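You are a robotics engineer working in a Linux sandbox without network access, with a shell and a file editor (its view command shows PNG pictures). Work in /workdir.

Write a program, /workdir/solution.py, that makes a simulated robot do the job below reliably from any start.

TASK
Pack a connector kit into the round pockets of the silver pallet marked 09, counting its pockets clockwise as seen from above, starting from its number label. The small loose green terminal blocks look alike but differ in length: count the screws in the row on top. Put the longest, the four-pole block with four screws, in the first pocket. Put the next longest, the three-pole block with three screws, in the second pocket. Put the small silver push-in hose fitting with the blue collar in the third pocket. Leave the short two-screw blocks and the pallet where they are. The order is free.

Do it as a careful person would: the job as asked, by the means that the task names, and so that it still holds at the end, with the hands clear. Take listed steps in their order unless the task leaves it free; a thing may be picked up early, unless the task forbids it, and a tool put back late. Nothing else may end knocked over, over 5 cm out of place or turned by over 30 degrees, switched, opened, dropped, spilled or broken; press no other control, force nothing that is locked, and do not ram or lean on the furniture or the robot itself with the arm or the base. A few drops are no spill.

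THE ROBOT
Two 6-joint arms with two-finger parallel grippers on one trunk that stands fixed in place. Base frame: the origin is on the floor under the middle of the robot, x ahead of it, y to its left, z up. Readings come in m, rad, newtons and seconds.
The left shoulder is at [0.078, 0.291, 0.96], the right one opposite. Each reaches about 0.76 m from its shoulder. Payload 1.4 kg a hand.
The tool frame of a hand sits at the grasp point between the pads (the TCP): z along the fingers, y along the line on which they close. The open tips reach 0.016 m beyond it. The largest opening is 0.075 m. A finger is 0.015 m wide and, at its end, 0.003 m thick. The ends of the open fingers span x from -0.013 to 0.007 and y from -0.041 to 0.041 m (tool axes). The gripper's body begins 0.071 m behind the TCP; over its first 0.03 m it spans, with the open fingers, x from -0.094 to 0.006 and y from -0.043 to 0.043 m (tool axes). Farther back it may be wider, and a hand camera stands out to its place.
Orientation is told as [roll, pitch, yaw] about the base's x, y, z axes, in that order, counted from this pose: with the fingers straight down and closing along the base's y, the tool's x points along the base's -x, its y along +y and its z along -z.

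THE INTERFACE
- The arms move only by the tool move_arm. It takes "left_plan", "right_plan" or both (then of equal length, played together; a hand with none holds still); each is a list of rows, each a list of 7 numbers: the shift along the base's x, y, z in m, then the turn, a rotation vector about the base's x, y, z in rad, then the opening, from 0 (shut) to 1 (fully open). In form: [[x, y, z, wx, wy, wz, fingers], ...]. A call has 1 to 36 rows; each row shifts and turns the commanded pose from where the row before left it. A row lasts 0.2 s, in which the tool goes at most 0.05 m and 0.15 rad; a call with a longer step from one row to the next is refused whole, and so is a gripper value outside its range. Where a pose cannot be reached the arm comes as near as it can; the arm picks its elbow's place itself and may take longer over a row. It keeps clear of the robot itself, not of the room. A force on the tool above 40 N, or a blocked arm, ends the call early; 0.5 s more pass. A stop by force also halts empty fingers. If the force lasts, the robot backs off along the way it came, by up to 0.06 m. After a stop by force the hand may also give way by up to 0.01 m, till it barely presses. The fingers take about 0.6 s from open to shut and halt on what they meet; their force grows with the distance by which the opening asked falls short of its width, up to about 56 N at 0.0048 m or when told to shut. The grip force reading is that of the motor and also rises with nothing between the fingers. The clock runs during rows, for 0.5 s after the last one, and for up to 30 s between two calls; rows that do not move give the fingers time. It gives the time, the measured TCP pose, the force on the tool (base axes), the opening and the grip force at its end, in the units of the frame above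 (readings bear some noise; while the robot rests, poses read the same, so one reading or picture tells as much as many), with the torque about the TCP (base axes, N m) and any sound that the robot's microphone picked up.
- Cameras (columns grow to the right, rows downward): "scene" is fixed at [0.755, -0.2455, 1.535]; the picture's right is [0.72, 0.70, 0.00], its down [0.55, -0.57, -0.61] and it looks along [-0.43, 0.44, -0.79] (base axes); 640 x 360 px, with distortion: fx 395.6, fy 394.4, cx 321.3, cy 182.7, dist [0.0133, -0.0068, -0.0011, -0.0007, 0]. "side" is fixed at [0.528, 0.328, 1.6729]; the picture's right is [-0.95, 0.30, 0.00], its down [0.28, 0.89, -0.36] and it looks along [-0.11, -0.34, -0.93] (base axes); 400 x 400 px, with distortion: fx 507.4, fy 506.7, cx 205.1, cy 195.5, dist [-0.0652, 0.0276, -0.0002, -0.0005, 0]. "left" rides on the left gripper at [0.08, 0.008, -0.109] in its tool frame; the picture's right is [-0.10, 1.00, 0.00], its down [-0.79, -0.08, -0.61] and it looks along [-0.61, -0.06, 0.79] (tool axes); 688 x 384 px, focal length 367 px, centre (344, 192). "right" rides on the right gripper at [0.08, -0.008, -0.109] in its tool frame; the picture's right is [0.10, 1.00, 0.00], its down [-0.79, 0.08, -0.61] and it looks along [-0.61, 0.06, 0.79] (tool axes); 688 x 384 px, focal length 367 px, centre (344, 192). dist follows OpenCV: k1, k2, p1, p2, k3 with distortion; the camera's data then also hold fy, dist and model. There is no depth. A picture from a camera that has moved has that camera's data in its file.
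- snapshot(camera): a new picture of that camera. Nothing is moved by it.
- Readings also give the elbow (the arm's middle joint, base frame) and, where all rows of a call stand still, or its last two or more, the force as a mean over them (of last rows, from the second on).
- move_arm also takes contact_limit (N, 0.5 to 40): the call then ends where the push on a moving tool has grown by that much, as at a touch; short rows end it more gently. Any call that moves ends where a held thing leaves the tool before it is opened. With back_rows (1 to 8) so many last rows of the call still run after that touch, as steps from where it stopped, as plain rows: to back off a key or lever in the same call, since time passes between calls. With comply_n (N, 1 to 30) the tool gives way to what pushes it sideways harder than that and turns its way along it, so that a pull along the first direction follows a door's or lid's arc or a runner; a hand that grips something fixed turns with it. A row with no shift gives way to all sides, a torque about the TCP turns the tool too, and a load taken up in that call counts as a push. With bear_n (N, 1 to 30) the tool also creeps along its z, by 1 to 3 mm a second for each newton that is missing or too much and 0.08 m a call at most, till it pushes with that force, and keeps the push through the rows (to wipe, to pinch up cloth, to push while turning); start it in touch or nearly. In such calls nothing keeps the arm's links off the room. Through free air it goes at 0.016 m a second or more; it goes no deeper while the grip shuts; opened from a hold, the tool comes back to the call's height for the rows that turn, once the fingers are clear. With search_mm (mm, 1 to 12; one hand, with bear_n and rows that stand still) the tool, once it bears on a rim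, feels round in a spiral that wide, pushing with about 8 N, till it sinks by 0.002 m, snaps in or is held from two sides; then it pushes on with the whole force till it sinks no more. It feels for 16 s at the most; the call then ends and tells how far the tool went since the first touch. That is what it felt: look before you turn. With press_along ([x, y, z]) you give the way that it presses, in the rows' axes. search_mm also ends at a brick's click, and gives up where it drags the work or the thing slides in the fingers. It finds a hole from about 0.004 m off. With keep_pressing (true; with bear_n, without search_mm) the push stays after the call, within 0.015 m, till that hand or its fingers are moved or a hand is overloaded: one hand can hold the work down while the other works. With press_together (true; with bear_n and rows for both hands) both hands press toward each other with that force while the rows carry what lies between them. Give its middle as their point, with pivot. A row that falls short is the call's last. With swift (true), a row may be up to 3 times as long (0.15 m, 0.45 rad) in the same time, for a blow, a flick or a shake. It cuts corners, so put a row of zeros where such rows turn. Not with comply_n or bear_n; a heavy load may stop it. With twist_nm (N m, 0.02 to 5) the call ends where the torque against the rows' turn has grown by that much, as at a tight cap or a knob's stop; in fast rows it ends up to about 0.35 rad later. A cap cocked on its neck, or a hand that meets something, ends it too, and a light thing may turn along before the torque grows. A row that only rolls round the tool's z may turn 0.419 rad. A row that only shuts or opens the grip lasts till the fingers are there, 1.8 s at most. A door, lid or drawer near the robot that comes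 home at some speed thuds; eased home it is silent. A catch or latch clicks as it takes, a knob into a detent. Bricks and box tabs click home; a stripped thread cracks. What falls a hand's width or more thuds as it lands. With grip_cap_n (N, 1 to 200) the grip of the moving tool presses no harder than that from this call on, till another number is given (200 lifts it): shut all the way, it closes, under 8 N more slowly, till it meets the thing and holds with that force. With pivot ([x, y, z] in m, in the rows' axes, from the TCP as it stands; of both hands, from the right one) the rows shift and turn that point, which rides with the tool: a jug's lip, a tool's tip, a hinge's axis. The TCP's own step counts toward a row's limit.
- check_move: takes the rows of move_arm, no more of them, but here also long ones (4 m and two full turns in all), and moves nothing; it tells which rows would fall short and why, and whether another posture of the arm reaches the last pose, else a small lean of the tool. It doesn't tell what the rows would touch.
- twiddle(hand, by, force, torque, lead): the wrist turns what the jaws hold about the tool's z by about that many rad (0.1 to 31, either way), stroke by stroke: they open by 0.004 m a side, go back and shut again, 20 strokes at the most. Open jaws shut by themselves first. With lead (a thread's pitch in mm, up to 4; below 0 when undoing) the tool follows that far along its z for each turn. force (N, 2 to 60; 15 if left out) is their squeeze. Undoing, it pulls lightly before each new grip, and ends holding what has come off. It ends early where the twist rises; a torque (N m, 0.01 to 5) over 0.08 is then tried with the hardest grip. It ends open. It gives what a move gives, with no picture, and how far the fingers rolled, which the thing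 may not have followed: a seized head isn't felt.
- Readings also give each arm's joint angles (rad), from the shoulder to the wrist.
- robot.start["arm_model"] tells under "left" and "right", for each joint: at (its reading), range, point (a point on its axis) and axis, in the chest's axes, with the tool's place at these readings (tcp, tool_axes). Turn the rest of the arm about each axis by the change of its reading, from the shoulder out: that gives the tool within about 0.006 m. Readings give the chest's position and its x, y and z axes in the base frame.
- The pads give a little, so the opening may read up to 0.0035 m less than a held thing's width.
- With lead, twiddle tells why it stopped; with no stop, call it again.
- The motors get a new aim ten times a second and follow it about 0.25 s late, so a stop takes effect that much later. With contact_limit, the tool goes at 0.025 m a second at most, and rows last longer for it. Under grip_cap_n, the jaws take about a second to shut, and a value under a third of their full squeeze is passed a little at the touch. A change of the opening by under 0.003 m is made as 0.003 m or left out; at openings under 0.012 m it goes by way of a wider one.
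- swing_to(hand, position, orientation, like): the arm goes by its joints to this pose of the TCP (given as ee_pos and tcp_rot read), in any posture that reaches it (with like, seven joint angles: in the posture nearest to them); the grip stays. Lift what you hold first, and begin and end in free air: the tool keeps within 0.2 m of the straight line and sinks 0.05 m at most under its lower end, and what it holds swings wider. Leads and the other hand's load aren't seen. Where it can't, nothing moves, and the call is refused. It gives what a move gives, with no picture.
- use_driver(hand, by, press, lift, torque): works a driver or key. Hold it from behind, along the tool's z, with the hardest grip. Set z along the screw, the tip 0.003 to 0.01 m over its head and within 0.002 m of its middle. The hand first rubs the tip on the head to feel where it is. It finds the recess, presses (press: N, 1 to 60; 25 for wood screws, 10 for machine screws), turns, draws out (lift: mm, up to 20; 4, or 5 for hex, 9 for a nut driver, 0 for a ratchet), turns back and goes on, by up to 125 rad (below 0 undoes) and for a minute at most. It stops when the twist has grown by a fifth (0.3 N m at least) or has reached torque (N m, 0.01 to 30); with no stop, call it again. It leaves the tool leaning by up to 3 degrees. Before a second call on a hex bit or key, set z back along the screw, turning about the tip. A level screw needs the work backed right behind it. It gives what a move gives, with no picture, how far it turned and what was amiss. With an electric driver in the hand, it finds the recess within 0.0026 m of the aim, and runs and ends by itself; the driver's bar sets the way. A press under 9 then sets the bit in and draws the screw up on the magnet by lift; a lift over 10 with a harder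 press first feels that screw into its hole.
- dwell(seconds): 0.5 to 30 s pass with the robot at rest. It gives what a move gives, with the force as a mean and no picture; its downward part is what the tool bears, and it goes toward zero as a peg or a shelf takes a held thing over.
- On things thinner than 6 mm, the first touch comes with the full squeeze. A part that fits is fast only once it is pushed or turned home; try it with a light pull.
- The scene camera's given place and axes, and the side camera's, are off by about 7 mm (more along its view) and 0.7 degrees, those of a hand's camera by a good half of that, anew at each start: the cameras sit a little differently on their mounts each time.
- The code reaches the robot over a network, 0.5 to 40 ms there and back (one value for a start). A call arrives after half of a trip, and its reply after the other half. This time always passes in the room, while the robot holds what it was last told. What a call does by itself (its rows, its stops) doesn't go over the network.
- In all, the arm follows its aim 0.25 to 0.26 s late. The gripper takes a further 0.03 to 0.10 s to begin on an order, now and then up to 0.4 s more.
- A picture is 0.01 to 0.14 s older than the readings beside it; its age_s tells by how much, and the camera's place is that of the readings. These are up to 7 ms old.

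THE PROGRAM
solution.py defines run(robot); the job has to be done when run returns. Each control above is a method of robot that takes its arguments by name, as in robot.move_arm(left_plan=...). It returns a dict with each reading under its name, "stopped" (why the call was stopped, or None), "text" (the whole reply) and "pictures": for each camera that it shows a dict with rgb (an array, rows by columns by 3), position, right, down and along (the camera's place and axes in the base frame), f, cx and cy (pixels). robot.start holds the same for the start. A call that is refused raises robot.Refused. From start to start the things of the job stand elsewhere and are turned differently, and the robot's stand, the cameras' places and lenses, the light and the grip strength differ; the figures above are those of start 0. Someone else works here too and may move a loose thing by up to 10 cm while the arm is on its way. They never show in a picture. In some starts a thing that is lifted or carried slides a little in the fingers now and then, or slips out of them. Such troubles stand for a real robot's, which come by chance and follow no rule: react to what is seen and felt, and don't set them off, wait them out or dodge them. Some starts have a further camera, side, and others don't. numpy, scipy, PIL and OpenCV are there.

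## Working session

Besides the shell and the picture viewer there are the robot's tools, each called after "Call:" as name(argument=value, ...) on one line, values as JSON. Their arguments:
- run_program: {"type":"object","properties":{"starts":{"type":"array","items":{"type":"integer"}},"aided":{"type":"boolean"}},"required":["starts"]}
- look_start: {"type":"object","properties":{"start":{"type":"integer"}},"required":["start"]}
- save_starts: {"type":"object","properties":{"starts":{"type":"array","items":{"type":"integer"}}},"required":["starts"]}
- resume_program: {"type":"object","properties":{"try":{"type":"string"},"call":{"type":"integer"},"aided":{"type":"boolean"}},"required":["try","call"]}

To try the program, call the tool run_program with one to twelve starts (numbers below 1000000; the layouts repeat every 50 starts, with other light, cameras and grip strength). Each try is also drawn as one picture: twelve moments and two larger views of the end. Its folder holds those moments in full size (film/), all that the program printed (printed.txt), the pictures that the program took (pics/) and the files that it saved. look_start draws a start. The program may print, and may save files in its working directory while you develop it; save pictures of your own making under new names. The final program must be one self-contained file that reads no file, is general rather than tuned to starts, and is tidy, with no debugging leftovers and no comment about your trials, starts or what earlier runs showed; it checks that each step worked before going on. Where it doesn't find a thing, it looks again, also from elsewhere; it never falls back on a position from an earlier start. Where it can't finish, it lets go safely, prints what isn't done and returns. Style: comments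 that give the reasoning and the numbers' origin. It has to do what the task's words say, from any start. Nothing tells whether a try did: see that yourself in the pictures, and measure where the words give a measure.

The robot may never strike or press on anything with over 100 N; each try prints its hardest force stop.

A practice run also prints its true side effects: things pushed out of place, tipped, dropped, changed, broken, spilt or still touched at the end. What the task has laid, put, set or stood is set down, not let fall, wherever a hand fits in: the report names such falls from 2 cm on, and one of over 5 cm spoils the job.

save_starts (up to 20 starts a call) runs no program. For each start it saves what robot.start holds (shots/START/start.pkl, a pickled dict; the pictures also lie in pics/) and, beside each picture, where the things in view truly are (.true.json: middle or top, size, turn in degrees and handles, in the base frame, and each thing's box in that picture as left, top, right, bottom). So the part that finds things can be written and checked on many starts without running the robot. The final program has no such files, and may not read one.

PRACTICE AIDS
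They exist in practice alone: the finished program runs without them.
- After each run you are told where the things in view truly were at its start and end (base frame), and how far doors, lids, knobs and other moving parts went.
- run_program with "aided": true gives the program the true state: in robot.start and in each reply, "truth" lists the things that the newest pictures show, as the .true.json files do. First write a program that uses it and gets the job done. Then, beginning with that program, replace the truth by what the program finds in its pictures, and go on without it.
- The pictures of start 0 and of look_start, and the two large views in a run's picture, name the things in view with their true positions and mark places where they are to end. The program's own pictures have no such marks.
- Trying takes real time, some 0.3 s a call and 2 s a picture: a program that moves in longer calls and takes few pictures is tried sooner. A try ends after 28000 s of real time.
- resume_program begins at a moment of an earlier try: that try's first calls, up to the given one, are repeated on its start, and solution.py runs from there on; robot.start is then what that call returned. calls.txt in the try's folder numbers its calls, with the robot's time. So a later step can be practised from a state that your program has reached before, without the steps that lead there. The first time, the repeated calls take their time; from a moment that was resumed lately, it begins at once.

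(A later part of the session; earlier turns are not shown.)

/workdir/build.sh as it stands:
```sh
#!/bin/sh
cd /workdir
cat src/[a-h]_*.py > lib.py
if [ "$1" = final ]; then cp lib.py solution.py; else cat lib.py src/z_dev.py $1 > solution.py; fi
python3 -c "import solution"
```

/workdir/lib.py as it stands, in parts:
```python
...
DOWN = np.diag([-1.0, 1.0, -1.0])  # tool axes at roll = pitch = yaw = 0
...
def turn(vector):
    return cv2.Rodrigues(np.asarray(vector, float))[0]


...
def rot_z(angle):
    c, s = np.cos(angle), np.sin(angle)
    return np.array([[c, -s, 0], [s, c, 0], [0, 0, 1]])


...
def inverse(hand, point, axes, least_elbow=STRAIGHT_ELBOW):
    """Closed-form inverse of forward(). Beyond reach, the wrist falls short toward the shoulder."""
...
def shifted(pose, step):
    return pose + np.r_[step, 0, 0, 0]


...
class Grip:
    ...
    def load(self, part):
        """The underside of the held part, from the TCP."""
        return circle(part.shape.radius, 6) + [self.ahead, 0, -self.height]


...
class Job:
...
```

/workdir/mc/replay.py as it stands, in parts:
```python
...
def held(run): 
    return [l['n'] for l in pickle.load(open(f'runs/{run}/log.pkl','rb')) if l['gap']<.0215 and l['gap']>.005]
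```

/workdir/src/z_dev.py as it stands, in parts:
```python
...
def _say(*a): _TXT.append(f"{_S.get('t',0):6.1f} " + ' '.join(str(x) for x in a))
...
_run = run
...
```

Call:
run_program(starts=[71,69,81,82,83,84,85,86,87,88,89,100], aided=true)

```text
start 71: the program ran to its end; ended at 245 s after 135 calls; force stops 0; side effects: none; picture: runs/024_start71/film.png
truly, at the start (base frame, m): four-pole terminal block middle [0.586, -0.11, 0.787], turned -90.0 degrees; front right pocket of pallet nine top [0.515, 0.042, 0.811], turned -25.0 degrees; three-pole terminal block middle [0.496, -0.09, 0.787], turned -90.0 degrees; front left pocket of pallet nine top [0.451, 0.071, 0.811], turned -25.0 degrees; push-in fitting middle [0.494, -0.266, 0.79], turned -80.0 degrees; rear left pocket of pallet nine top [0.501, 0.18, 0.811], turned -25.0 degrees; conveyor pallet middle [0.507, 0.103, 0.797], turned -25.0 degrees; two-pole terminal block middle [0.576, -0.18, 0.787], turned -90.0 degrees; cylinder housing middle [0.692, -0.138, 0.796], turned -90.0 degrees; cylinder housing middle [0.692, -0.185, 0.796], turned -53.0 degrees; cylinder housing middle [0.692, -0.232, 0.796], turned -16.0 degrees
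truly, at the end (base frame, m): four-pole terminal block middle [0.516, 0.04, 0.818], turned -50.0 degrees; front right pocket of pallet nine top [0.515, 0.042, 0.811], turned -25.0 degrees; three-pole terminal block middle [0.45, 0.07, 0.818], turned -45.0 degrees; front left pocket of pallet nine top [0.451, 0.071, 0.811], turned -25.0 degrees; push-in fitting middle [0.502, 0.18, 0.821], turned -37.0 degrees; rear left pocket of pallet nine top [0.501, 0.18, 0.811], turned -25.0 degrees; conveyor pallet middle [0.507, 0.103, 0.797], turned -25.0 degrees; two-pole terminal block middle [0.576, -0.18, 0.787], turned -90.0 degrees; piston middle [0.692, -0.371, 0.794], turned -90.0 degrees; piston middle [0.692, -0.335, 0.794], turned -90.0 degrees; parts tray middle [0.714, -0.465, 0.788], turned -90.0 degrees; piston middle [0.692, -0.299, 0.794], turned -90.0 degrees
The kit is packed.
VERDICT four 2.4/818/90 thre 2.3/818/90 push 1.2/821/0
t=245.0 calls=134 pics=43 cpu=13

start 69: the program ran to its end; ended at 374 s after 199 calls; force stops 0; side effects: none; picture: runs/024_start69/film.png
truly, at the start (base frame, m): four-pole terminal block middle [0.686, -0.06, 0.787], turned -90.0 degrees; front right pocket of pallet nine top [0.546, 0.195, 0.811], turned 170.0 degrees; three-pole terminal block middle [0.596, -0.04, 0.787], turned -90.0 degrees; front left pocket of pallet nine top [0.615, 0.182, 0.811], turned 170.0 degrees; push-in fitting middle [0.573, -0.187, 0.79], turned -93.0 degrees; rear left pocket of pallet nine top [0.594, 0.065, 0.811], turned 170.0 degrees; conveyor pallet middle [0.569, 0.137, 0.797], turned 170.0 degrees
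truly, at the end (base frame, m): four-pole terminal block middle [0.546, 0.196, 0.818], turned -103.0 degrees; front right pocket of pallet nine top [0.546, 0.195, 0.811], turned 170.0 degrees; three-pole terminal block middle [0.615, 0.183, 0.818], turned -102.0 degrees; front left pocket of pallet nine top [0.615, 0.182, 0.811], turned 170.0 degrees; push-in fitting middle [0.596, 0.069, 0.821], turned -61.0 degrees; rear left pocket of pallet nine top [0.594, 0.065, 0.811], turned 170.0 degrees; conveyor pallet middle [0.569, 0.137, 0.797], turned 170.0 degrees
Setback: the three-pole block is not where it was.
Setback: the three-pole block is not where it seemed to be.
Setback: the three-pole block is not where it seemed to be.
The kit is packed.
VERDICT four 2.2/818/90 thre 1.5/818/90 push 4.5/821/0
t=373.8 calls=198 pics=56 cpu=25

start 81: the program ran to its end; ended at 201 s after 117 calls; force stops 0; side effects: none; picture: runs/024_start81/film.png
truly, at the start (base frame, m): four-pole terminal block middle [0.586, -0.01, 0.787], turned -90.0 degrees; front right pocket of pallet nine top [0.549, 0.199, 0.811], turned -29.0 degrees; three-pole terminal block middle [0.496, 0.01, 0.787], turned -90.0 degrees; front left pocket of pallet nine top [0.488, 0.232, 0.811], turned -29.0 degrees; push-in fitting middle [0.415, 0.036, 0.79], turned -11.0 degrees; rear left pocket of pallet nine top [0.545, 0.337, 0.811], turned -29.0 degrees; conveyor pallet middle [0.545, 0.261, 0.797], turned -29.0 degrees
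truly, at the end (base frame, m): four-pole terminal block middle [0.548, 0.199, 0.818], turned -102.0 degrees; front right pocket of pallet nine top [0.549, 0.199, 0.811], turned -29.0 degrees; three-pole terminal block middle [0.487, 0.233, 0.818], turned -99.0 degrees; front left pocket of pallet nine top [0.488, 0.232, 0.811], turned -29.0 degrees; push-in fitting middle [0.546, 0.337, 0.821], turned 33.0 degrees; rear left pocket of pallet nine top [0.545, 0.337, 0.811], turned -29.0 degrees; conveyor pallet middle [0.545, 0.261, 0.797], turned -29.0 degrees
The kit is packed.
VERDICT four 0.9/818/90 thre 0.8/818/90 push 0.9/821/0
t=200.8 calls=116 pics=33 cpu=9

start 82: the program ran to its end; ended at 285 s after 151 calls; force stops 0; side effects: none; picture: runs/024_start82/film.png
truly, at the start (base frame, m): four-pole terminal block middle [0.636, -0.06, 0.787], turned -90.0 degrees; front right pocket of pallet nine top [0.598, 0.277, 0.811], turned 111.0 degrees; three-pole terminal block middle [0.546, -0.04, 0.787], turned -90.0 degrees; front left pocket of pallet nine top [0.623, 0.212, 0.811], turned 111.0 degrees; push-in fitting middle [0.542, -0.15, 0.79], turned -178.0 degrees; rear left pocket of pallet nine top [0.512, 0.169, 0.811], turned 111.0 degrees; conveyor pallet middle [0.561, 0.227, 0.797], turned 111.0 degrees
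truly, at the end (base frame, m): four-pole terminal block middle [0.597, 0.275, 0.818], turned -94.0 degrees; front right pocket of pallet nine top [0.598, 0.277, 0.811], turned 111.0 degrees; three-pole terminal block middle [0.622, 0.212, 0.818], turned -100.0 degrees; front left pocket of pallet nine top [0.623, 0.212, 0.811], turned 111.0 degrees; push-in fitting middle [0.513, 0.171, 0.821], turned -161.0 degrees; rear left pocket of pallet nine top [0.512, 0.169, 0.811], turned 111.0 degrees; conveyor pallet middle [0.561, 0.227, 0.797], turned 111.0 degrees
The kit is packed.
VERDICT four 1.4/818/90 thre 1.0/818/90 push 2.4/821/0
t=285.1 calls=150 pics=40 cpu=14

start 83: the program ran to its end; ended at 300 s after 158 calls; force stops 0; side effects: none; picture: runs/024_start83/film.png
truly, at the start (base frame, m): four-pole terminal block middle [0.636, -0.06, 0.787], turned -90.0 degrees; front right pocket of pallet nine top [0.537, 0.094, 0.811], turned -65.0 degrees; three-pole terminal block middle [0.546, -0.04, 0.787], turned -90.0 degrees; front left pocket of pallet nine top [0.507, 0.157, 0.811], turned -65.0 degrees; push-in fitting middle [0.517, -0.255, 0.79], turned 176.0 degrees; rear left pocket of pallet nine top [0.615, 0.208, 0.811], turned -65.0 degrees; conveyor pallet middle [0.57, 0.146, 0.797], turned -65.0 degrees; two-pole terminal block middle [0.626, -0.13, 0.787], turned -90.0 degrees
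truly, at the end (base frame, m): four-pole terminal block middle [0.538, 0.092, 0.818], turned -50.0 degrees; front right pocket of pallet nine top [0.537, 0.094, 0.811], turned -65.0 degrees; three-pole terminal block middle [0.509, 0.156, 0.818], turned -107.0 degrees; front left pocket of pallet nine top [0.507, 0.157, 0.811], turned -65.0 degrees; push-in fitting middle [0.615, 0.207, 0.821], turned -162.0 degrees; rear left pocket of pallet nine top [0.615, 0.208, 0.811], turned -65.0 degrees; conveyor pallet middle [0.57, 0.146, 0.797], turned -65.0 degrees
Setback: the fitting is not where it seemed to be.
The kit is packed.
VERDICT four 2.6/818/90 thre 2.1/818/90 push 0.5/821/0
t=299.5 calls=157 pics=44 cpu=14

start 84: the program ran to its end; ended at 211 s after 121 calls; force stops 0; side effects: none; picture: runs/024_start84/film.png
truly, at the start (base frame, m): four-pole terminal block middle [0.586, -0.06, 0.787], turned -90.0 degrees; front right pocket of pallet nine top [0.582, 0.168, 0.811], turned -13.0 degrees; three-pole terminal block middle [0.496, -0.04, 0.787], turned -90.0 degrees; front left pocket of pallet nine top [0.514, 0.184, 0.811], turned -13.0 degrees; push-in fitting middle [0.5, -0.095, 0.79], turned 96.0 degrees; rear left pocket of pallet nine top [0.542, 0.3, 0.811], turned -13.0 degrees; conveyor pallet middle [0.562, 0.226, 0.797], turned -13.0 degrees; capacitor middle [0.692, 0.152, 0.796], turned -87.0 degrees
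truly, at the end (base frame, m): four-pole terminal block middle [0.584, 0.168, 0.818], turned -104.0 degrees; front right pocket of pallet nine top [0.582, 0.168, 0.811], turned -13.0 degrees; three-pole terminal block middle [0.519, 0.184, 0.818], turned -105.0 degrees; front left pocket of pallet nine top [0.514, 0.184, 0.811], turned -13.0 degrees; push-in fitting middle [0.547, 0.299, 0.821], turned 149.0 degrees; rear left pocket of pallet nine top [0.542, 0.3, 0.811], turned -13.0 degrees; conveyor pallet middle [0.562, 0.226, 0.797], turned -13.0 degrees; coil spring middle [0.694, -0.43, 0.792], turned -70.0 degrees
The kit is packed.
VERDICT four 1.7/818/90 thre 4.5/818/90 push 5.9/821/0
t=211.4 calls=120 pics=35 cpu=9

start 85: the program ran to its end; ended at 274 s after 137 calls; force stops 0; side effects: none; picture: runs/024_start85/film.png
truly, at the start (base frame, m): four-pole terminal block middle [0.686, -0.06, 0.787], turned -90.0 degrees; front right pocket of pallet nine top [0.494, 0.15, 0.811], turned -175.0 degrees; three-pole terminal block middle [0.596, -0.04, 0.787], turned -90.0 degrees; front left pocket of pallet nine top [0.563, 0.156, 0.811], turned -175.0 degrees; push-in fitting middle [0.627, 0.007, 0.79], turned -85.0 degrees; rear left pocket of pallet nine top [0.574, 0.038, 0.811], turned -175.0 degrees; conveyor pallet middle [0.531, 0.101, 0.797], turned -175.0 degrees; two-pole terminal block middle [0.676, -0.13, 0.787], turned -90.0 degrees
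truly, at the end (base frame, m): four-pole terminal block middle [0.494, 0.153, 0.818], turned -44.0 degrees; front right pocket of pallet nine top [0.494, 0.15, 0.811], turned -175.0 degrees; three-pole terminal block middle [0.566, 0.159, 0.818], turned -47.0 degrees; front left pocket of pallet nine top [0.563, 0.156, 0.811], turned -175.0 degrees; push-in fitting middle [0.577, 0.036, 0.821], turned -74.0 degrees; rear left pocket of pallet nine top [0.574, 0.038, 0.811], turned -175.0 degrees; conveyor pallet middle [0.531, 0.101, 0.797], turned -175.0 degrees
Setback: the fitting is not where it was.
Setback: the right arm was stopped: out of reach.
The kit is packed.
VERDICT four 3.2/818/90 thre 4.2/818/90 push 4.1/821/0
t=273.8 calls=136 pics=40 cpu=16

start 86: the program ran to its end; ended at 243 s after 135 calls; force stops 0; side effects: none; picture: runs/024_start86/film.png
truly, at the start (base frame, m): four-pole terminal block middle [0.636, -0.06, 0.787], turned -90.0 degrees; front right pocket of pallet nine top [0.535, 0.19, 0.811], turned -173.0 degrees; three-pole terminal block middle [0.546, -0.04, 0.787], turned -90.0 degrees; front left pocket of pallet nine top [0.605, 0.198, 0.811], turned -173.0 degrees; push-in fitting middle [0.438, -0.174, 0.79], turned 29.0 degrees; rear left pocket of pallet nine top [0.619, 0.08, 0.811], turned -173.0 degrees; conveyor pallet middle [0.574, 0.142, 0.797], turned -173.0 degrees
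truly, at the end (base frame, m): four-pole terminal block middle [0.531, 0.189, 0.818], turned -42.0 degrees; front right pocket of pallet nine top [0.535, 0.19, 0.811], turned -173.0 degrees; three-pole terminal block middle [0.602, 0.199, 0.818], turned -100.0 degrees; front left pocket of pallet nine top [0.605, 0.198, 0.811], turned -173.0 degrees; push-in fitting middle [0.616, 0.083, 0.821], turned 64.0 degrees; rear left pocket of pallet nine top [0.619, 0.08, 0.811], turned -173.0 degrees; conveyor pallet middle [0.574, 0.142, 0.797], turned -173.0 degrees
The kit is packed.
VERDICT four 4.2/818/90 thre 2.4/818/90 push 3.6/821/0
t=242.8 calls=134 pics=41 cpu=13

start 87: the program ran to its end; ended at 263 s after 144 calls; force stops 0; side effects: none; picture: runs/024_start87/film.png
truly, at the start (base frame, m): four-pole terminal block middle [0.636, -0.01, 0.787], turned -90.0 degrees; front right pocket of pallet nine top [0.55, 0.148, 0.811], turned -51.0 degrees; three-pole terminal block middle [0.546, 0.01, 0.787], turned -90.0 degrees; front left pocket of pallet nine top [0.506, 0.203, 0.811], turned -51.0 degrees; push-in fitting middle [0.536, -0.207, 0.79], turned -61.0 degrees; rear left pocket of pallet nine top [0.598, 0.278, 0.811], turned -51.0 degrees; conveyor pallet middle [0.57, 0.207, 0.797], turned -51.0 degrees
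truly, at the end (base frame, m): four-pole terminal block middle [0.548, 0.149, 0.818], turned -48.0 degrees; front right pocket of pallet nine top [0.55, 0.148, 0.811], turned -51.0 degrees; three-pole terminal block middle [0.506, 0.203, 0.818], turned -102.0 degrees; front left pocket of pallet nine top [0.506, 0.203, 0.811], turned -51.0 degrees; push-in fitting middle [0.597, 0.279, 0.821], turned -29.0 degrees; rear left pocket of pallet nine top [0.598, 0.278, 0.811], turned -51.0 degrees; conveyor pallet middle [0.57, 0.207, 0.797], turned -51.0 degrees
The kit is packed.
VERDICT four 2.3/818/90 thre 0.5/818/90 push 2.2/821/0
t=262.5 calls=143 pics=39 cpu=14

start 88: the program ran to its end; ended at 247 s after 146 calls; force stops 0; side effects: none; picture: runs/024_start88/film.png
truly, at the start (base frame, m): four-pole terminal block middle [0.636, -0.06, 0.787], turned -90.0 degrees; front right pocket of pallet nine top [0.626, 0.207, 0.811], turned 33.0 degrees; three-pole terminal block middle [0.546, -0.04, 0.787], turned -90.0 degrees; front left pocket of pallet nine top [0.567, 0.169, 0.811], turned 33.0 degrees; push-in fitting middle [0.462, -0.093, 0.79], turned 56.0 degrees; rear left pocket of pallet nine top [0.502, 0.269, 0.811], turned 33.0 degrees; conveyor pallet middle [0.57, 0.233, 0.797], turned 33.0 degrees
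truly, at the end (base frame, m): four-pole terminal block middle [0.627, 0.208, 0.818], turned -100.0 degrees; front right pocket of pallet nine top [0.626, 0.207, 0.811], turned 33.0 degrees; three-pole terminal block middle [0.571, 0.168, 0.818], turned -105.0 degrees; front left pocket of pallet nine top [0.567, 0.169, 0.811], turned 33.0 degrees; push-in fitting middle [0.505, 0.268, 0.821], turned 91.0 degrees; rear left pocket of pallet nine top [0.502, 0.269, 0.811], turned 33.0 degrees; conveyor pallet middle [0.57, 0.233, 0.797], turned 33.0 degrees
The kit is packed.
VERDICT four 1.4/818/90 thre 3.9/818/90 push 2.2/821/0
t=247.4 calls=145 pics=41 cpu=13

start 89: the program ran to its end; ended at 216 s after 118 calls; force stops 0; side effects: none; picture: runs/024_start89/film.png
truly, at the start (base frame, m): four-pole terminal block middle [0.636, -0.01, 0.787], turned -90.0 degrees; front right pocket of pallet nine top [0.513, 0.236, 0.811], turned 150.0 degrees; three-pole terminal block middle [0.546, 0.01, 0.787], turned -90.0 degrees; front left pocket of pallet nine top [0.574, 0.201, 0.811], turned 150.0 degrees; push-in fitting middle [0.592, 0.013, 0.79], turned 154.0 degrees; rear left pocket of pallet nine top [0.515, 0.098, 0.811], turned 150.0 degrees; conveyor pallet middle [0.516, 0.174, 0.797], turned 150.0 degrees; two-pole terminal block middle [0.626, -0.08, 0.787], turned -90.0 degrees
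truly, at the end (base frame, m): four-pole terminal block middle [0.512, 0.237, 0.818], turned -97.0 degrees; front right pocket of pallet nine top [0.513, 0.236, 0.811], turned 150.0 degrees; three-pole terminal block middle [0.574, 0.202, 0.818], turned -102.0 degrees; front left pocket of pallet nine top [0.574, 0.201, 0.811], turned 150.0 degrees; push-in fitting middle [0.516, 0.098, 0.821], turned 166.0 degrees; rear left pocket of pallet nine top [0.515, 0.098, 0.811], turned 150.0 degrees; conveyor pallet middle [0.516, 0.174, 0.797], turned 150.0 degrees
The kit is packed.
VERDICT four 2.3/818/90 thre 1.5/818/90 push 1.4/821/0
t=215.6 calls=117 pics=33 cpu=10

start 100: the program ran to its end; ended at 217 s after 125 calls; force stops 0; side effects: none; picture: runs/024_start100/film.png
truly, at the start (base frame, m): four-pole terminal block middle [0.586, -0.06, 0.787], turned -90.0 degrees; front right pocket of pallet nine top [0.557, 0.212, 0.811], turned 73.0 degrees; three-pole terminal block middle [0.496, -0.04, 0.787], turned -90.0 degrees; front left pocket of pallet nine top [0.537, 0.145, 0.811], turned 73.0 degrees; push-in fitting middle [0.473, -0.078, 0.79], turned 90.0 degrees; rear left pocket of pallet nine top [0.423, 0.179, 0.811], turned 73.0 degrees; conveyor pallet middle [0.498, 0.196, 0.797], turned 73.0 degrees; two-pole terminal block middle [0.576, -0.13, 0.787], turned -90.0 degrees; relay middle [0.692, 0.227, 0.791], turned -87.0 degrees; capacitor middle [0.692, 0.152, 0.796], turned -87.0 degrees; circuit board middle [0.705, 0.19, 0.783], turned -87.0 degrees
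truly, at the end (base frame, m): four-pole terminal block middle [0.56, 0.213, 0.818], turned -100.0 degrees; front right pocket of pallet nine top [0.557, 0.212, 0.811], turned 73.0 degrees; three-pole terminal block middle [0.535, 0.149, 0.818], turned -108.0 degrees; front left pocket of pallet nine top [0.537, 0.145, 0.811], turned 73.0 degrees; push-in fitting middle [0.421, 0.182, 0.821], turned 133.0 degrees; rear left pocket of pallet nine top [0.423, 0.179, 0.811], turned 73.0 degrees; conveyor pallet middle [0.498, 0.196, 0.797], turned 73.0 degrees
The kit is packed.
VERDICT four 2.9/818/90 thre 3.9/818/90 push 3.2/821/0
t=216.5 calls=124 pics=37 cpu=10
```

```bash
cd /workdir && python3 t41.py 024 | tail -5; grep -n -B14 -A8 "STOP" runs/024_start85/log.txt | sed 's/conv\[.*//' | cut -c1-250
```

```text
024_start86 push  0.1 -0.1 t1>0 | thre -1.4 -0.5 t92>90 | four  1.9  0.3 t91>90
024_start87 push  2.3  1.5 t0>0 | thre -0.8 -0.2 t90>90 | four  0.6 -0.4 t91>90
024_start88 four -1.2 -5.3 t91>90 | thre  0.4 -4.7 t90>90
024_start89 thre -0.2 -1.1 t91>90 | four -0.5 -0.5 t90>90 | push -1.0 -2.8 t3>0
[-1.4 -1.1 -0.7 -0.2  0.3  0.9  4.2]
129- 148.3 SNAP 78 right four[686. -60. 787.] thre[ 655. -104.  787.] push[577.  36. 821.] 
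130- 148.3  part True s=1.8 e=0.46 n=24 bias=-1.3 thr(652,-114,-4°,0,d20) rel [ 7.8 -1.7 26.8]
131- 149.7 r   app [ 645.5 -113.8  801.1] err [-0.7  1.2  0.2]
132- 150.8 r   LOW [ 645.5 -113.8  800.1] err [-0.8  1.1  1.1] [-0.2  1.1  0.5]
133- 153.0 r gap 0.0 -> 14.4 z 800.8
134- 154.7 r to [ 644.6 -112.5  814.8   -3.7   51.     0.5] err [-1.4 -0.7 -3.9 -0.1 -0.2 -0.1]
135- 161.5 r to [557.  141.1 850.2  41.6  50.    0. ] err [-1.   0.8  0.6  0.1 -0.  -0. ]
136- 161.5 SNAP 84 right four[686. -60. 787.] thre[560. 152. 835.] push[577.  36. 821.] 
137- 161.5  pallet True 51/61 s=3.5 [532.   84.4 184. ]
138- 163.1 r   app [556.8 140.7 842.2] err [-0.5 -0.1  2.2]
139- 164.6 r   app [556.8 140.7 836.2] err [1.3 0.8 3.1]
140- 166.0 r   app [556.8 140.7 832.2] err [2.6 1.  0.6]
141- 167.3 r   app [556.8 140.7 828.8] err [4.7 1.  3.6]
142- 168.6 r   LOW [556.8 140.7 832.2] err [4.7 1.1 0.9] [ 0.2  1.8 -0. ]
143: 170.9 STOP None ["right hand out of reach, approached as far as the arm can: row 1 (row 1: the arm can't take that pose from this posture; short by 0.0 m and 0.052 rad)"]
144- 174.2 r to [560.9 145.6 862.7  41.8  52.2  -0.1] err [-0.1 -0.4 -1.9 -0.1 -0.2 -0. ]
145- 174.2 RECOVERED
146- 177.2 r to [458.   34.5 935.9  39.2  24.    0. ] err [ 0.9  0.2  3.3 -0.3  0.2  0.1]
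147- 178.7 SNAP 95 right four[686. -60. 787.] thre[566. 159. 818.] push[577.  36. 821.] 
148- 178.7  pallet True 114/116 s=1.1 [532.   84.3 184. ]
149- 178.7  seen | kept two(672,-142,0°,0,d22) fou(682,-72,-5°,0,d23) twoF(771,122,165°,0,d38) thr(565,150,42°,31,d20)
150- 178.7 PLAN 0.012 0.009 thr(565,150,42°,31,d20) ('left', 'right') ('left', 'cost 3.3 pitch 24 twist 0', array([562.5, 145.8, 811. ]))
151- 186.3 r to [ 300.  -470.  1000.   -34.4   11.5    0. ] err [-0.9  0.1 -0.9 -0.1 -0.4  0.3]
```

```bash
cd /workdir && grep -v "  app\| pallet " runs/024_start69/log.txt | sed 's/conv\[.*//; s/four\[[^]]*\]//; s/push\[[^]]*\]//' | awk '$1>85 && $1<240' | cut -c1-170 | head -75
```

```text
  85.4 r to [590.1  76.7 862.2  36.   45.7  -0. ] err [-1.1  0.4 -3.8  0.5 -0.5  0.1]
  87.1 r to [547.1  54.2 885.4  35.3  36.    0. ] err [-0.2  0.1 -3.2  0.  -0.3 -0.2]
  88.6 SNAP 51 right  thre[596. -40. 787.]  
  88.6  pocket fitting 5.8
  88.6  seen | kept fou(685,-58,0°,0,d41) thr(596,-31,5°,0,d30) two(678,-118,0°,0,d33)
  88.6 PLAN 0.012 0.009 thr(596,-31,5°,0,d30) ('left', 'right') ('left', 'cost 5.8 pitch 44 twist -5', array([612.4, 194.5, 811. ]))
  96.6 r to [ 300.  -470.  1000.   -34.4   11.5    0. ] err [-1.4  0.8 -0.2  0.2 -0.3  0.2]
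 103.4 l to [518.9 -23.  880.2 -11.6  30.    0. ] err [-0.7  0.5  2.   0.1  0.1  0. ]
 103.4 SNAP 54 left  thre[596. -40. 787.]  
 103.4  seen thr(602,-28,0°,0,d25) fou(694,-46,5°,0,d33) | kept two(678,-118,0°,0,d33)
 103.4  part True s=0.4 e=0.21 n=24 bias=-0.3 thr(602,-28,1°,0,d25) rel [ 82.7   9.1 101.7]
 106.5 l to [571.   -2.1 848.5 -51.2  33.    0. ] err [ 0.1 -0.2  1.7  0.1  0.1  0.1]
 106.5 SNAP 56 left  thre[596. -40. 787.]  
 106.5  part True s=1.4 e=0.16 n=24 bias=0.2 thr(600,-28,1°,0,d25) rel [38.4  6.2 69.7]
 106.5 PLAN 0.012 0.009 thr(600,-28,1°,0,d25) ['left'] ('left', 'cost 5.4 pitch 42 twist -5', array([612.3, 194.7, 811. ]))
 109.5 l gap 34.8 -> 35.1 z 844.3
 112.7 l to [594.3 -27.8 829.1  -4.1  42.    0. ] err [ 0.6 -1.5  2.8 -0.1 -0.   0.1]
 112.7 SNAP 59 left  thre[ 641. -121.  787.]  
 112.7  part False s=25.5 e=1.62 n=24 bias=-3.5 thr(600,-28,1°,0,d25) rel [ 4.4  1.4 52.1]
 115.3 l to [594.8 -29.3 859.9  -4.1  42.    0.1] err [ 0.4 -0.2  1.5  0.1  0.2 -0. ]
 115.3 RECOVERED
 119.0 l to [500.6 154.5 948.3 -17.3  15.    0. ] err [ 2.1 -1.2  0.5  0.1  0.4  0.2]
 120.3 SNAP 63 left  thre[ 641. -121.  787.]  
 120.3  seen thr?(647,-107,5°,0,d46) | kept two(678,-118,0°,0,d33) thr(600,-28,1°,0,d25) fou(694,-46,5°,0,d33)
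 120.3 PLAN 0.012 0.009 thr(600,-28,1°,0,d25) ('left', 'right') ('left', 'cost 6.1 pitch 46 twist 0', array([612.1, 194.9, 811. ]))
 125.9 l to [556.4 -27.7 846.3 -11.2  36.    0. ] err [ 2.4 -3.1  3.5 -0.   0.6 -0.2]
 125.9 SNAP 65 left  thre[ 641. -121.  787.]  
 125.9  seen fou(694,-47,5°,0,d28) | kept thr?(647,-107,5°,0,d46)
 128.8 l to [558.9 -30.7 877.8 -11.3  36.6  -0.2] err [ 2.  -1.5  8.2  0.1  0.5 -0.3]
 128.8 RECOVERED
 131.9 l to [500.4 154.7 948.3 -17.3  15.    0. ] err [ 2.2 -0.2  3.6  0.2  0.5  0.1]
 131.9 SNAP 68 left  thre[ 641. -121.  787.]  
 131.9  seen thr(647,-108,0°,0,d46) | kept fou(694,-47,5°,0,d28)
 131.9 PLAN 0.012 0.009 thr(647,-108,0°,0,d46) ('left', 'right') ('right', 'cost 7.5 pitch 36 twist 5', array([525., -15., 780.]))
 139.2 l to [ 300.   470.  1000.    34.4   11.5    0. ] err [ 0.1  1.2 -1.8 -0.4 -0.5 -0.1]
 145.1 r to [575.8 -97.4 884.1  -1.9  27.    0. ] err [-1.8 -0.2 -1.  -0.1 -0.1 -0.3]
 145.1 SNAP 71 right  thre[ 641. -121.  787.]  
 145.1  seen fou(687,-48,0°,0,d29) | kept
 148.4 r to [574.  -97.6 911.1  -2.   26.9  -0.3] err [-1.6  0.4 -1.5  0.1 -0.1 -0.1]
 148.4 RECOVERED
 152.1 r to [482.7  78.  920.5  41.   33.    0. ] err [0.  2.2 0.6 0.2 0.4 0.1]
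 152.1 SNAP 74 right  thre[ 641. -121.  787.]  
 152.1  seen | kept fou(687,-48,0°,0,d29)
 155.6 r to [604.1 -72.3 871.6  21.9  36.    0. ] err [ 0.4 -0.2  1.2 -0.3  0.4 -0.1]
 155.6 SNAP 76 right  thre[ 641. -121.  787.]  
 155.6  seen fou(690,-46,0°,0,d25) | kept
 159.2 r to [ 449.5 -156.   966.    19.2    6.     0. ] err [-1.1  1.4  1.9  0.2  0.2  0.4]
 159.2 SNAP 78 right  thre[ 641. -121.  787.]  
 159.2  seen two(681,-116,-5°,0,d43) | kept fou(690,-46,0°,0,d25)
 162.6 r to [ 605.  -130.2  880.2   16.5   30.     0. ] err [-1.  -0.9  0.7 -0.2 -0.1 -0.1]
 162.6 SNAP 80 right  thre[ 641. -121.  787.]  
 162.6  seen thr(648,-108,-5°,0,d23) two(683,-116,0°,0,d25) fou(691,-46,5°,0,d28) two(769,146,-170°,0,d45) | kept
 162.6 PLAN 0.012 0.009 thr(648,-108,-5°,0,d23) ('left', 'right') ('right', 'cost 7.7 pitch 38 twist 0', array([525., -15., 780.]))
 166.6 r to [608.3 -98.5 848.5  -2.   33.    0. ] err [ 0.4 -0.1  1.6 -0.   0.4  0.2]
 166.6 SNAP 82 right  thre[ 641. -121.  787.]  
 166.6  seen | kept thr(648,-108,-5°,0,d23) two(683,-116,0°,0,d25) fou(691,-46,5°,0,d28)
 169.5 r to [ 614.1 -124.2  850.5   38.2   30.     0. ] err [-2.1  0.8  0.3 -0.  -0.1  0.2]
 169.5 SNAP 84 right  thre[ 641. -121.  787.]  
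 169.5  seen thr(646,-108,0°,0,d20) two(681,-116,0°,0,d22) fou(689,-46,0°,0,d26) | kept
 169.5  part True s=0.3 e=0.15 n=24 bias=-0.2 thr(646,-108,-1°,0,d20) rel [35.8 -9.1 70.9]
 171.9 r to [ 608.9 -111.4  850.5   18.2   30.     0. ] err [-1.8 -0.1 -3.1 -0.2 -0.2  0. ]
 171.9 SNAP 86 right  thre[ 641. -121.  787.]  
 171.9  part True s=1.7 e=0.72 n=24 bias=0.5 thr(647,-108,-2°,0,d20) rel [38.1 -9.4 67.5]
 171.9 PLAN 0.012 0.009 thr(647,-108,-2°,0,d20) ['right'] ('right', 'cost 7.5 pitch 36 twist 5', array([525., -15., 780.]))
 175.2 r gap 34.8 -> 34.7 z 848.2
 176.9 r to [ 641.7 -108.   829.6    2.8   36.     0. ] err [ 0.1  1.4  1.6 -0.   0.3  0.4]
 176.9 SNAP 89 right  thre[ 641. -121.  787.]  
 176.9  part False s=2.1 e=1.51 n=24 bias=1.3 thr(647,-108,-2°,0,d20) rel [ 3.8 -1.9 51.6]
 178.8 SNAP 91 right  thre[ 641. -121.  787.]  
 178.8  part False s=4.3 e=2.24 n=24 bias=2.6 thr(647,-108,-2°,0,d20) rel [ 1.7 -2.7 43.1]
 180.6 SNAP 93 right  thre[ 641. -121.  787.]  
 180.6  part False s=5.6 e=2.70 n=24 bias=3.2 thr(647,-108,-2°,0,d20) rel [ 4.6 -1.9 26.7]
 184.0 r   LOW [ 641.7 -108.   801.6] err [-0.5  0.9 -0.7] [0.  0.7 0.4]
 186.3 r gap 0.0 -> 14.7 z 800.9
 188.0 r to [ 641.2 -107.2  814.9    2.8   36.7    0.3] err [-1.5 -0.5 -2.1  0.  -0.1 -0. ]
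```

```bash
cd /workdir && python3 - <<'EOF'
import pickle
from lib import *
C=pickle.load(open('runs/024_start85/calls.pkl','rb'))
np.set_printoptions(precision=3,suppress=True,linewidth=190)
# integrate commands
pos=None
for i,(k,kw,r) in enumerate(C):
    if k=='swing_to' and kw['hand']=='right':
        pos=np.array(kw['position']);ax=Rotation.from_euler('xyz',kw['orientation']).as_matrix()@DOWN
    if k=='move_arm' and 'right_plan' in kw and pos is not None:
        for row in kw['right_plan']:
            pos=pos+row[:3];ax=turn(row[3:6])@ax
    if 82<=i+1<=93 and k!='snapshot':
        print(i+1,k,'aim',inverse('right',pos,ax),pos,'read',np.array(r['right_joint angles']),r['right_ee_pos'],r['right_finger_gap'],'reach' in r['text'], r['right_force'])
print(C[89][2]['text'][:900]);print(C[89][1])
EOF
grep -l "STOP" runs/0[12][0-9]_*/log.txt | tr '\n' ' '
```

```text
82 move_arm aim [ 0.391  0.946  1.272  0.021 -0.31   0.291] [ 0.653 -0.097  0.835] read [0.391 0.962 0.    1.293 0.003 1.876 0.29 ] [0.6484, -0.099, 0.8204] 0.0144 False [-0.2, -0.7, -1.9]
83 move_arm aim [ 0.743  1.139  0.801  0.293  0.037 -0.013] [0.551 0.159 0.856] read [ 0.74   1.126  0.     0.812  0.286  1.541 -0.009] [0.5535, 0.1572, 0.8618] 0.0144 False [-6.5, -6.1, 0.5]
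85 move_arm aim [ 0.745  1.151  0.807  0.275  0.035 -0.011] [0.551 0.16  0.848] read [ 0.742  1.134  0.     0.81   0.283  1.541 -0.009] [0.5529, 0.1582, 0.8564] 0.0144 False [-1.8, -1.3, 1.9]
86 move_arm aim [ 0.745  1.163  0.815  0.254  0.035 -0.011] [0.551 0.161 0.84 ] read [ 0.744  1.147  0.     0.81   0.265  1.541 -0.009] [0.5536, 0.1601, 0.8514] 0.0144 False [0.8, 0.0, 1.0]
87 move_arm aim [ 0.744  1.163  0.844  0.226  0.036 -0.012] [0.551 0.159 0.833] read [ 0.744  1.148  0.     0.841  0.22   1.541 -0.009] [0.5547, 0.1608, 0.845] 0.0144 False [3.6, 2.3, 1.8]
88 move_arm aim [ 0.742  1.152  0.883  0.198  0.038 -0.013] [0.55  0.157 0.829] read [ 0.742  1.143  0.     0.864  0.18   1.541 -0.009] [0.5564, 0.1618, 0.8448] 0.0144 False [4.0, 3.3, 1.6]
89 move_arm aim [ 0.742  1.143  0.874  0.216  0.038 -0.013] [0.55  0.157 0.836] read [ 0.742  1.143  0.     0.864  0.182  1.541 -0.009] [0.5567, 0.1615, 0.8455] 0.0144 False [4.6, 4.8, 0.3]
90 move_arm aim [ 0.742  1.143  0.874  0.216  0.038 -0.013] [0.55  0.157 0.836] read [ 0.742  1.141  0.     0.866  0.171  1.543 -0.009] [0.5585, 0.1619, 0.8471] 0.0236 True [1.0, -0.2, -0.1]
91 swing_to aim [ 0.741  1.142  0.865  0.171  0.03  -0.009] [0.558 0.162 0.847] read [ 0.742  1.141  0.     0.866  0.171  1.543 -0.009] [0.5585, 0.1619, 0.8471] 0.0236 False [0.7, 0.2, 1.0]
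92 move_arm aim [ 0.741  1.099  0.802  0.263  0.03  -0.009] [0.56  0.163 0.887] read [ 0.742  1.117  0.     0.806  0.26   1.543 -0.009] [0.5579, 0.1617, 0.8732] 0.0236 False [-1.3, -1.4, -2.6]
93 move_arm aim [0.707 0.798 0.849 1.009 0.027 0.013] [0.46  0.049 0.952] read [0.71  0.815 0.    0.84  1.014 1.55  0.012] [0.4603, 0.0497, 0.9462] 0.0236 False [-1.5, -0.9, -2.1]
t: 170.9
left_ee_pos: [0.2948, 0.4733, 1.0012]
left_tcp_rot: [-0.019, -0.187, 0.632]
left_force: [-0.9, -0.9, -0.4]
left_mean force: [-1.07, -1.17, -0.74]
left_torque: [0.03, -0.02, 0.02]
left_finger_gap: 0.0744
left_grip_force: 0.2
left_joint angles: [-0.646, 0.073, 0.0, 1.649, 1.232, 1.548, -0.014]
left_elbow: [0.091, 0.3242, 1.2231]
right_ee_pos: [0.5585, 0.1619, 0.8471]
right_tcp_rot: [0.017, -0.963, 0.756]
right_force: [1.0, -0.2, -0.1]
right_mean force: [0.19, 0.01, 0.0]
right_torque: [0.01, -0.03, 0.03]
right_finger_gap: 0.0236
right_grip_force: 0.0
right_joint angles: [0.742, 1.141, 0.0, 0.866, 0.171, 1.543, -0.009]
right_elbow: [0.252, -0.1241, 1.07]
right hand out of reach, approached as far as the arm can: row 1 (row 1: the arm can't take that pose from this posture; short by 0.0 m and 0.052 rad)
right joints allow a turn about the tool's z of: [2.094, -2.094]
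chest position: 
{'right_plan': [[0.0, 0.0, 0.0, 0.0, 0.0, 0.0, np.float64(0.3098666666666667)], [0.0, 0.0, 0.0, 0.0, 0.0, 0.0, np.float64(0.3098666666666667)], [0.0, 0.0, 0.0, 0.0, 0.0, 0.0, np.float64(0.3098666666666667)]], 'grip_cap_n': 25}
runs/011_start2/log.txt runs/015_start2/log.txt runs/024_start85/log.txt 
```

```bash
cd /workdir && cat > x7.py <<'EOF'
def experiment(robot):
    rng = np.random.default_rng(int(abs(robot.start['left_ee_pos'][0]) * 1e6) % 1000 + int(robot.start['pictures']['scene']['rgb'][:20].sum()) % 1000)
    old, done = Job.set_down, set()
    def set_down(j, pose):
        name = j.held[0].shape.name
        if pose[2] > .82 and name not in done:
            done.add(name); a = rng.uniform(0, 7); d = .0105 + .003 * (name == 'fitting')
            pose = shifted(pose, rot_z(a) @ [d, 0, 0]); _say('OFFSET', name, np.degrees(a))
        old(j, pose)
    Job.set_down = set_down
    _run(robot)
EOF
./build.sh x7.py
```

```text
(no output)
```

Call:
run_program(starts=[101,102,103,104,125,130], aided=true)

```text
start 101: the program ran to its end; ended at 404 s after 243 calls; force stops 0; side effects: none; picture: runs/025_start101/film.png
truly, at the start (base frame, m): four-pole terminal block middle [0.686, -0.06, 0.787], turned -90.0 degrees; front right pocket of pallet nine top [0.685, 0.177, 0.811], turned 12.0 degrees; three-pole terminal block middle [0.596, -0.04, 0.787], turned -90.0 degrees; front left pocket of pallet nine top [0.617, 0.162, 0.811], turned 12.0 degrees; push-in fitting middle [0.577, -0.267, 0.79], turned 123.0 degrees; rear left pocket of pallet nine top [0.593, 0.279, 0.811], turned 12.0 degrees; conveyor pallet middle [0.642, 0.221, 0.797], turned 12.0 degrees
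truly, at the end (base frame, m): four-pole terminal block middle [0.69, 0.172, 0.818], turned -112.0 degrees; front right pocket of pallet nine top [0.685, 0.177, 0.811], turned 12.0 degrees; three-pole terminal block middle [0.616, 0.162, 0.818], turned -103.0 degrees; front left pocket of pallet nine top [0.617, 0.163, 0.811], turned 12.0 degrees; push-in fitting middle [0.594, 0.278, 0.821], turned 140.0 degrees; rear left pocket of pallet nine top [0.593, 0.279, 0.811], turned 12.0 degrees; conveyor pallet middle [0.642, 0.221, 0.797], turned 12.0 degrees
truly, parts that move: inner left cupboard door turns from 0 (shut) to 100 (open) degrees: 0 at the start, 0 to 0 on the way, 0 at the end
Setback: the three-pole block is not in its pocket.
Setback: the fitting is not in its pocket.
The kit is packed.
VERDICT four 7.2/818/90 thre 1.0/818/90 push 1.9/821/0
t=404.5 calls=242 pics=65 cpu=23

start 102: the program ran to its end; ended at 360 s after 213 calls; force stops 0; side effects: none; picture: runs/025_start102/film.png
truly, at the start (base frame, m): four-pole terminal block middle [0.686, -0.11, 0.787], turned -90.0 degrees; front right pocket of pallet nine top [0.579, -0.01, 0.811], turned -50.0 degrees; three-pole terminal block middle [0.596, -0.09, 0.787], turned -90.0 degrees; front left pocket of pallet nine top [0.534, 0.044, 0.811], turned -50.0 degrees; push-in fitting middle [0.683, -0.227, 0.79], turned -75.0 degrees; rear left pocket of pallet nine top [0.625, 0.12, 0.811], turned -50.0 degrees; conveyor pallet middle [0.598, 0.049, 0.797], turned -50.0 degrees; two-pole terminal block middle [0.676, -0.18, 0.787], turned -90.0 degrees
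truly, at the end (base frame, m): four-pole terminal block middle [0.569, -0.011, 0.818], turned -30.0 degrees; front right pocket of pallet nine top [0.579, -0.01, 0.811], turned -50.0 degrees; three-pole terminal block middle [0.533, 0.042, 0.818], turned -52.0 degrees; front left pocket of pallet nine top [0.534, 0.044, 0.811], turned -50.0 degrees; push-in fitting middle [0.627, 0.118, 0.821], turned -49.0 degrees; rear left pocket of pallet nine top [0.625, 0.12, 0.811], turned -50.0 degrees; conveyor pallet middle [0.598, 0.049, 0.797], turned -50.0 degrees
Setback: the fitting is not in its pocket.
Setback: the three-pole block is not in its pocket.
The kit is packed.
VERDICT four 10.4/818/90 thre 2.4/818/90 push 2.6/821/0
t=359.9 calls=212 pics=58 cpu=19

start 103: the program ran to its end; ended at 1238 s after 568 calls; force stops 0; side effects: none; picture: runs/025_start103/film.png
truly, at the start (base frame, m): four-pole terminal block middle [0.636, -0.06, 0.787], turned -90.0 degrees; front right pocket of pallet nine top [0.657, 0.183, 0.811], turned 69.0 degrees; three-pole terminal block middle [0.546, -0.04, 0.787], turned -90.0 degrees; front left pocket of pallet nine top [0.632, 0.118, 0.811], turned 69.0 degrees; push-in fitting middle [0.662, -0.179, 0.79], turned 57.0 degrees; rear left pocket of pallet nine top [0.521, 0.161, 0.811], turned 69.0 degrees; conveyor pallet middle [0.597, 0.171, 0.797], turned 69.0 degrees
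truly, at the end (base frame, m): four-pole terminal block middle [0.672, 0.184, 0.818], turned -59.0 degrees; front right pocket of pallet nine top [0.662, 0.183, 0.811], turned 69.0 degrees; three-pole terminal block middle [0.636, 0.119, 0.818], turned -106.0 degrees; front left pocket of pallet nine top [0.636, 0.118, 0.811], turned 69.0 degrees; push-in fitting middle [0.526, 0.163, 0.821], turned 78.0 degrees; rear left pocket of pallet nine top [0.525, 0.161, 0.811], turned 69.0 degrees; conveyor pallet middle [0.601, 0.171, 0.797], turned 69.0 degrees
Setback: the four-pole block is not in its pocket.
Setback: the four-pole block is not where it seemed to be.
Setback: the four-pole block is not where it seemed to be.
Setback: the three-pole block is not in its pocket.
Setback: the fitting is not in its pocket.
Setback: what is left was not found.
Setback: the four-pole block is not where it seemed to be.
Not done, as what is left was not found. Not packed: four-pole block.
VERDICT four 10.8/818/90 thre 1.0/818/90 push 2.5/821/0
t=1237.7 calls=567 pics=216 cpu=88

start 104: the program ran to its end; ended at 421 s after 264 calls; force stops 0; side effects: none; picture: runs/025_start104/film.png
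truly, at the start (base frame, m): four-pole terminal block middle [0.636, -0.01, 0.787], turned -90.0 degrees; front right pocket of pallet nine top [0.492, 0.238, 0.811], turned -152.0 degrees; three-pole terminal block middle [0.546, 0.01, 0.787], turned -90.0 degrees; front left pocket of pallet nine top [0.554, 0.271, 0.811], turned -152.0 degrees; push-in fitting middle [0.647, -0.15, 0.79], turned -72.0 degrees; rear left pocket of pallet nine top [0.61, 0.166, 0.811], turned -152.0 degrees; conveyor pallet middle [0.546, 0.207, 0.797], turned -152.0 degrees
truly, at the end (base frame, m): four-pole terminal block middle [0.489, 0.237, 0.818], turned -98.0 degrees; front right pocket of pallet nine top [0.492, 0.238, 0.811], turned -152.0 degrees; three-pole terminal block middle [0.553, 0.269, 0.818], turned -93.0 degrees; front left pocket of pallet nine top [0.554, 0.271, 0.811], turned -152.0 degrees; push-in fitting middle [0.61, 0.167, 0.821], turned -69.0 degrees; rear left pocket of pallet nine top [0.61, 0.166, 0.811], turned -152.0 degrees; conveyor pallet middle [0.546, 0.207, 0.797], turned -152.0 degrees
truly, parts that move: inner left cupboard door turns from 0 (shut) to 100 (open) degrees: 0 at the start, 0 to 0 on the way, 0 at the end
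Setback: the fitting is not in its pocket.
Setback: the three-pole block is not in its pocket.
Setback: the four-pole block is not in its pocket.
The kit is packed.
VERDICT four 3.7/818/90 thre 1.6/818/90 push 1.5/821/0
t=421.5 calls=263 pics=72 cpu=24

start 125: the program ran to its end; ended at 308 s after 176 calls; force stops 0; side effects: none; picture: runs/025_start125/film.png
truly, at the start (base frame, m): four-pole terminal block middle [0.686, -0.06, 0.787], turned -90.0 degrees; front right pocket of pallet nine top [0.709, 0.113, 0.811], turned 6.0 degrees; three-pole terminal block middle [0.596, -0.04, 0.787], turned -90.0 degrees; front left pocket of pallet nine top [0.64, 0.105, 0.811], turned 6.0 degrees; push-in fitting middle [0.643, -0.051, 0.79], turned 99.0 degrees; rear left pocket of pallet nine top [0.627, 0.223, 0.811], turned 6.0 degrees; conveyor pallet middle [0.671, 0.161, 0.797], turned 6.0 degrees
truly, at the end (base frame, m): four-pole terminal block middle [0.716, 0.12, 0.82], turned -111.0 degrees; front right pocket of pallet nine top [0.709, 0.113, 0.811], turned 6.0 degrees; three-pole terminal block middle [0.642, 0.104, 0.818], turned -109.0 degrees; front left pocket of pallet nine top [0.64, 0.105, 0.811], turned 6.0 degrees; push-in fitting middle [0.617, 0.216, 0.822], turned 121.0 degrees; rear left pocket of pallet nine top [0.627, 0.223, 0.811], turned 6.0 degrees; conveyor pallet middle [0.671, 0.161, 0.797], turned 6.0 degrees
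Setback: the three-pole block is not in its pocket.
The kit is packed.
VERDICT four 10.0/820/90 thre 2.7/818/90 push 12.7/822/19
t=307.8 calls=175 pics=48 cpu=27

start 130: the program ran to its end; ended at 312 s after 193 calls; force stops 0; side effects: none; picture: runs/025_start130/film.png
truly, at the start (base frame, m): four-pole terminal block middle [0.636, -0.06, 0.787], turned -90.0 degrees; front right pocket of pallet nine top [0.667, 0.07, 0.811], turned 6.0 degrees; three-pole terminal block middle [0.546, -0.04, 0.787], turned -90.0 degrees; front left pocket of pallet nine top [0.597, 0.063, 0.811], turned 6.0 degrees; push-in fitting middle [0.586, -0.088, 0.79], turned -141.0 degrees; rear left pocket of pallet nine top [0.585, 0.182, 0.811], turned 6.0 degrees; conveyor pallet middle [0.629, 0.119, 0.797], turned 6.0 degrees
truly, at the end (base frame, m): four-pole terminal block middle [0.672, 0.068, 0.818], turned -110.0 degrees; front right pocket of pallet nine top [0.667, 0.07, 0.811], turned 6.0 degrees; three-pole terminal block middle [0.598, 0.062, 0.818], turned -114.0 degrees; front left pocket of pallet nine top [0.597, 0.063, 0.811], turned 6.0 degrees; push-in fitting middle [0.583, 0.183, 0.821], turned -102.0 degrees; rear left pocket of pallet nine top [0.585, 0.182, 0.811], turned 6.0 degrees; conveyor pallet middle [0.629, 0.119, 0.797], turned 6.0 degrees
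Setback: the fitting is not in its pocket.
Setback: the three-pole block is not in its pocket.
The kit is packed.
VERDICT four 5.7/818/90 thre 1.5/818/90 push 3.0/821/0
t=311.9 calls=192 pics=57 cpu=22
```

```bash
cd /workdir && grep -v "  app\| pallet \| to \[" runs/025_start103/log.txt | sed 's/conv\[.*//; s/thre\[[^]]*\]//; s/push\[[^]]*\]//' | awk '/OFFSET/{f=1} f' | cut -c1-170 | head -42
```

```text
  90.4 OFFSET four-pole block 7.780361422472025
  98.5 l   LOW [661.1 189.3 828.3] err [ 0.8  0.2 -2.8] [ 0.5 -0.1  0.2]
  99.8 l gap 32.3 -> 32.1 z 825.9
 107.3 SNAP 55 left four[672. 184. 818.]   
 107.3  pocket four-pole block 10.3
 107.3  seen two(781,110,45°,0,d35) | kept thr(549,-34,0°,0,d33) two(638,-127,0°,0,d27) fit(676,-177,25°,0,d32) fou(669,194,45°,31,d26)
 110.0 SNAP 57 left four[672. 184. 818.]   
 110.0  pocket four-pole block 8.6
 110.0  seen two(781,110,30°,0,d33) | kept thr(549,-34,0°,0,d33) two(638,-127,0°,0,d27) fit(676,-177,25°,0,d32) fou(669,194,45°,31,d26)
 113.6 SNAP 59 left four[672. 184. 818.]   
 113.6  pocket four-pole block 10.8
 113.6  seen | kept thr(549,-34,0°,0,d33) two(638,-127,0°,0,d27) fit(676,-177,25°,0,d32) fou(669,194,45°,31,d26) two(781,110,30°,0,d33)
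 116.6 RECOVERED
 119.3 SNAP 62 left four[672. 184. 818.]   
 119.3  seen | kept thr(549,-34,0°,0,d33) two(638,-127,0°,0,d27) fit(676,-177,25°,0,d32) fou(669,194,45°,31,d26) two(781,110,30°,0,d33)
 119.3 PLAN 0.012 0.009 fou(669,194,45°,31,d26) ('left', 'right') ('left', 'cost 7.7 pitch 46 twist -15', array([658.6, 191.1, 811. ]))
 124.9 SNAP 64 left four[672. 184. 818.]   
 124.9  seen two(781,109,35°,0,d32) | kept thr(549,-34,0°,0,d33) two(638,-127,0°,0,d27) fit(676,-177,25°,0,d32) fou(669,194,45°,31,d26)
 127.9 SNAP 66 left four[672. 184. 818.]   
 127.9  seen | kept thr(549,-34,0°,0,d33) two(638,-127,0°,0,d27) fit(676,-177,25°,0,d32) fou(669,194,45°,31,d26) two(781,109,35°,0,d32)
 130.2 SNAP 68 left four[672. 184. 818.]   
 130.2  seen | kept thr(549,-34,0°,0,d33) two(638,-127,0°,0,d27) fit(676,-177,25°,0,d32) fou(669,194,45°,31,d26) two(781,109,35°,0,d32)
 133.3 SNAP 70 left four[672. 184. 818.]   
 133.3  seen two(779,108,25°,0,d29) | kept thr(549,-34,0°,0,d33) two(638,-127,0°,0,d27) fit(676,-177,25°,0,d32) fou(669,194,45°,31,d26)
 138.1 SNAP 72 left four[672. 184. 818.]   
 138.1  seen | kept thr(549,-34,0°,0,d33) two(638,-127,0°,0,d27) fit(676,-177,25°,0,d32) fou(669,194,45°,31,d26) two(779,108,25°,0,d29)
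 141.1 RECOVERED
 144.2 SNAP 75 left four[672. 184. 818.]   
 144.2  seen | kept thr(549,-34,0°,0,d33) two(638,-127,0°,0,d27) fit(676,-177,25°,0,d32) two(779,108,25°,0,d29)
 156.4 SNAP 78 right four[672. 184. 818.]   
 156.4  seen thr(553,-33,-5°,0,d25) two(634,-121,5°,0,d29) fit(669,-169,145°,0,d32) | kept two(779,108,25°,0,d29)
 170.0 SNAP 81 left four[672. 184. 818.]   
 170.0  seen two(783,105,25°,0,d28) | kept thr(553,-33,-5°,0,d25) two(634,-121,5°,0,d29) fit(669,-169,145°,0,d32)
 182.4 SNAP 84 right four[672. 184. 818.]   
 182.4  seen thr(551,-34,0°,0,d24) two(633,-122,0°,0,d25) two(719,139,-175°,0,d44) fou(669,189,35°,31,d44) fit(667,-170,0°,0,d26) | kept two(783,105,25°,0,d28)
 182.4 PLAN 0.012 0.009 fou(669,189,35°,31,d44) ('left', 'right') ('left', 'cost 6.3 pitch 46 twist -5', array([659.5, 190.6, 811. ]))
 196.2 SNAP 87 left four[672. 184. 818.]   
 196.2  seen | kept two(783,105,25°,0,d28) thr(551,-34,0°,0,d24) two(633,-122,0°,0,d25) fit(667,-170,0°,0,d26)
 199.6 RECOVERED
 202.0 SNAP 90 left four[672. 184. 818.]   
 202.0  seen | kept two(783,105,25°,0,d28) thr(551,-34,0°,0,d24) two(633,-122,0°,0,d25) fit(667,-170,0°,0,d26)
 213.9 SNAP 93 right four[672. 184. 818.]   
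```

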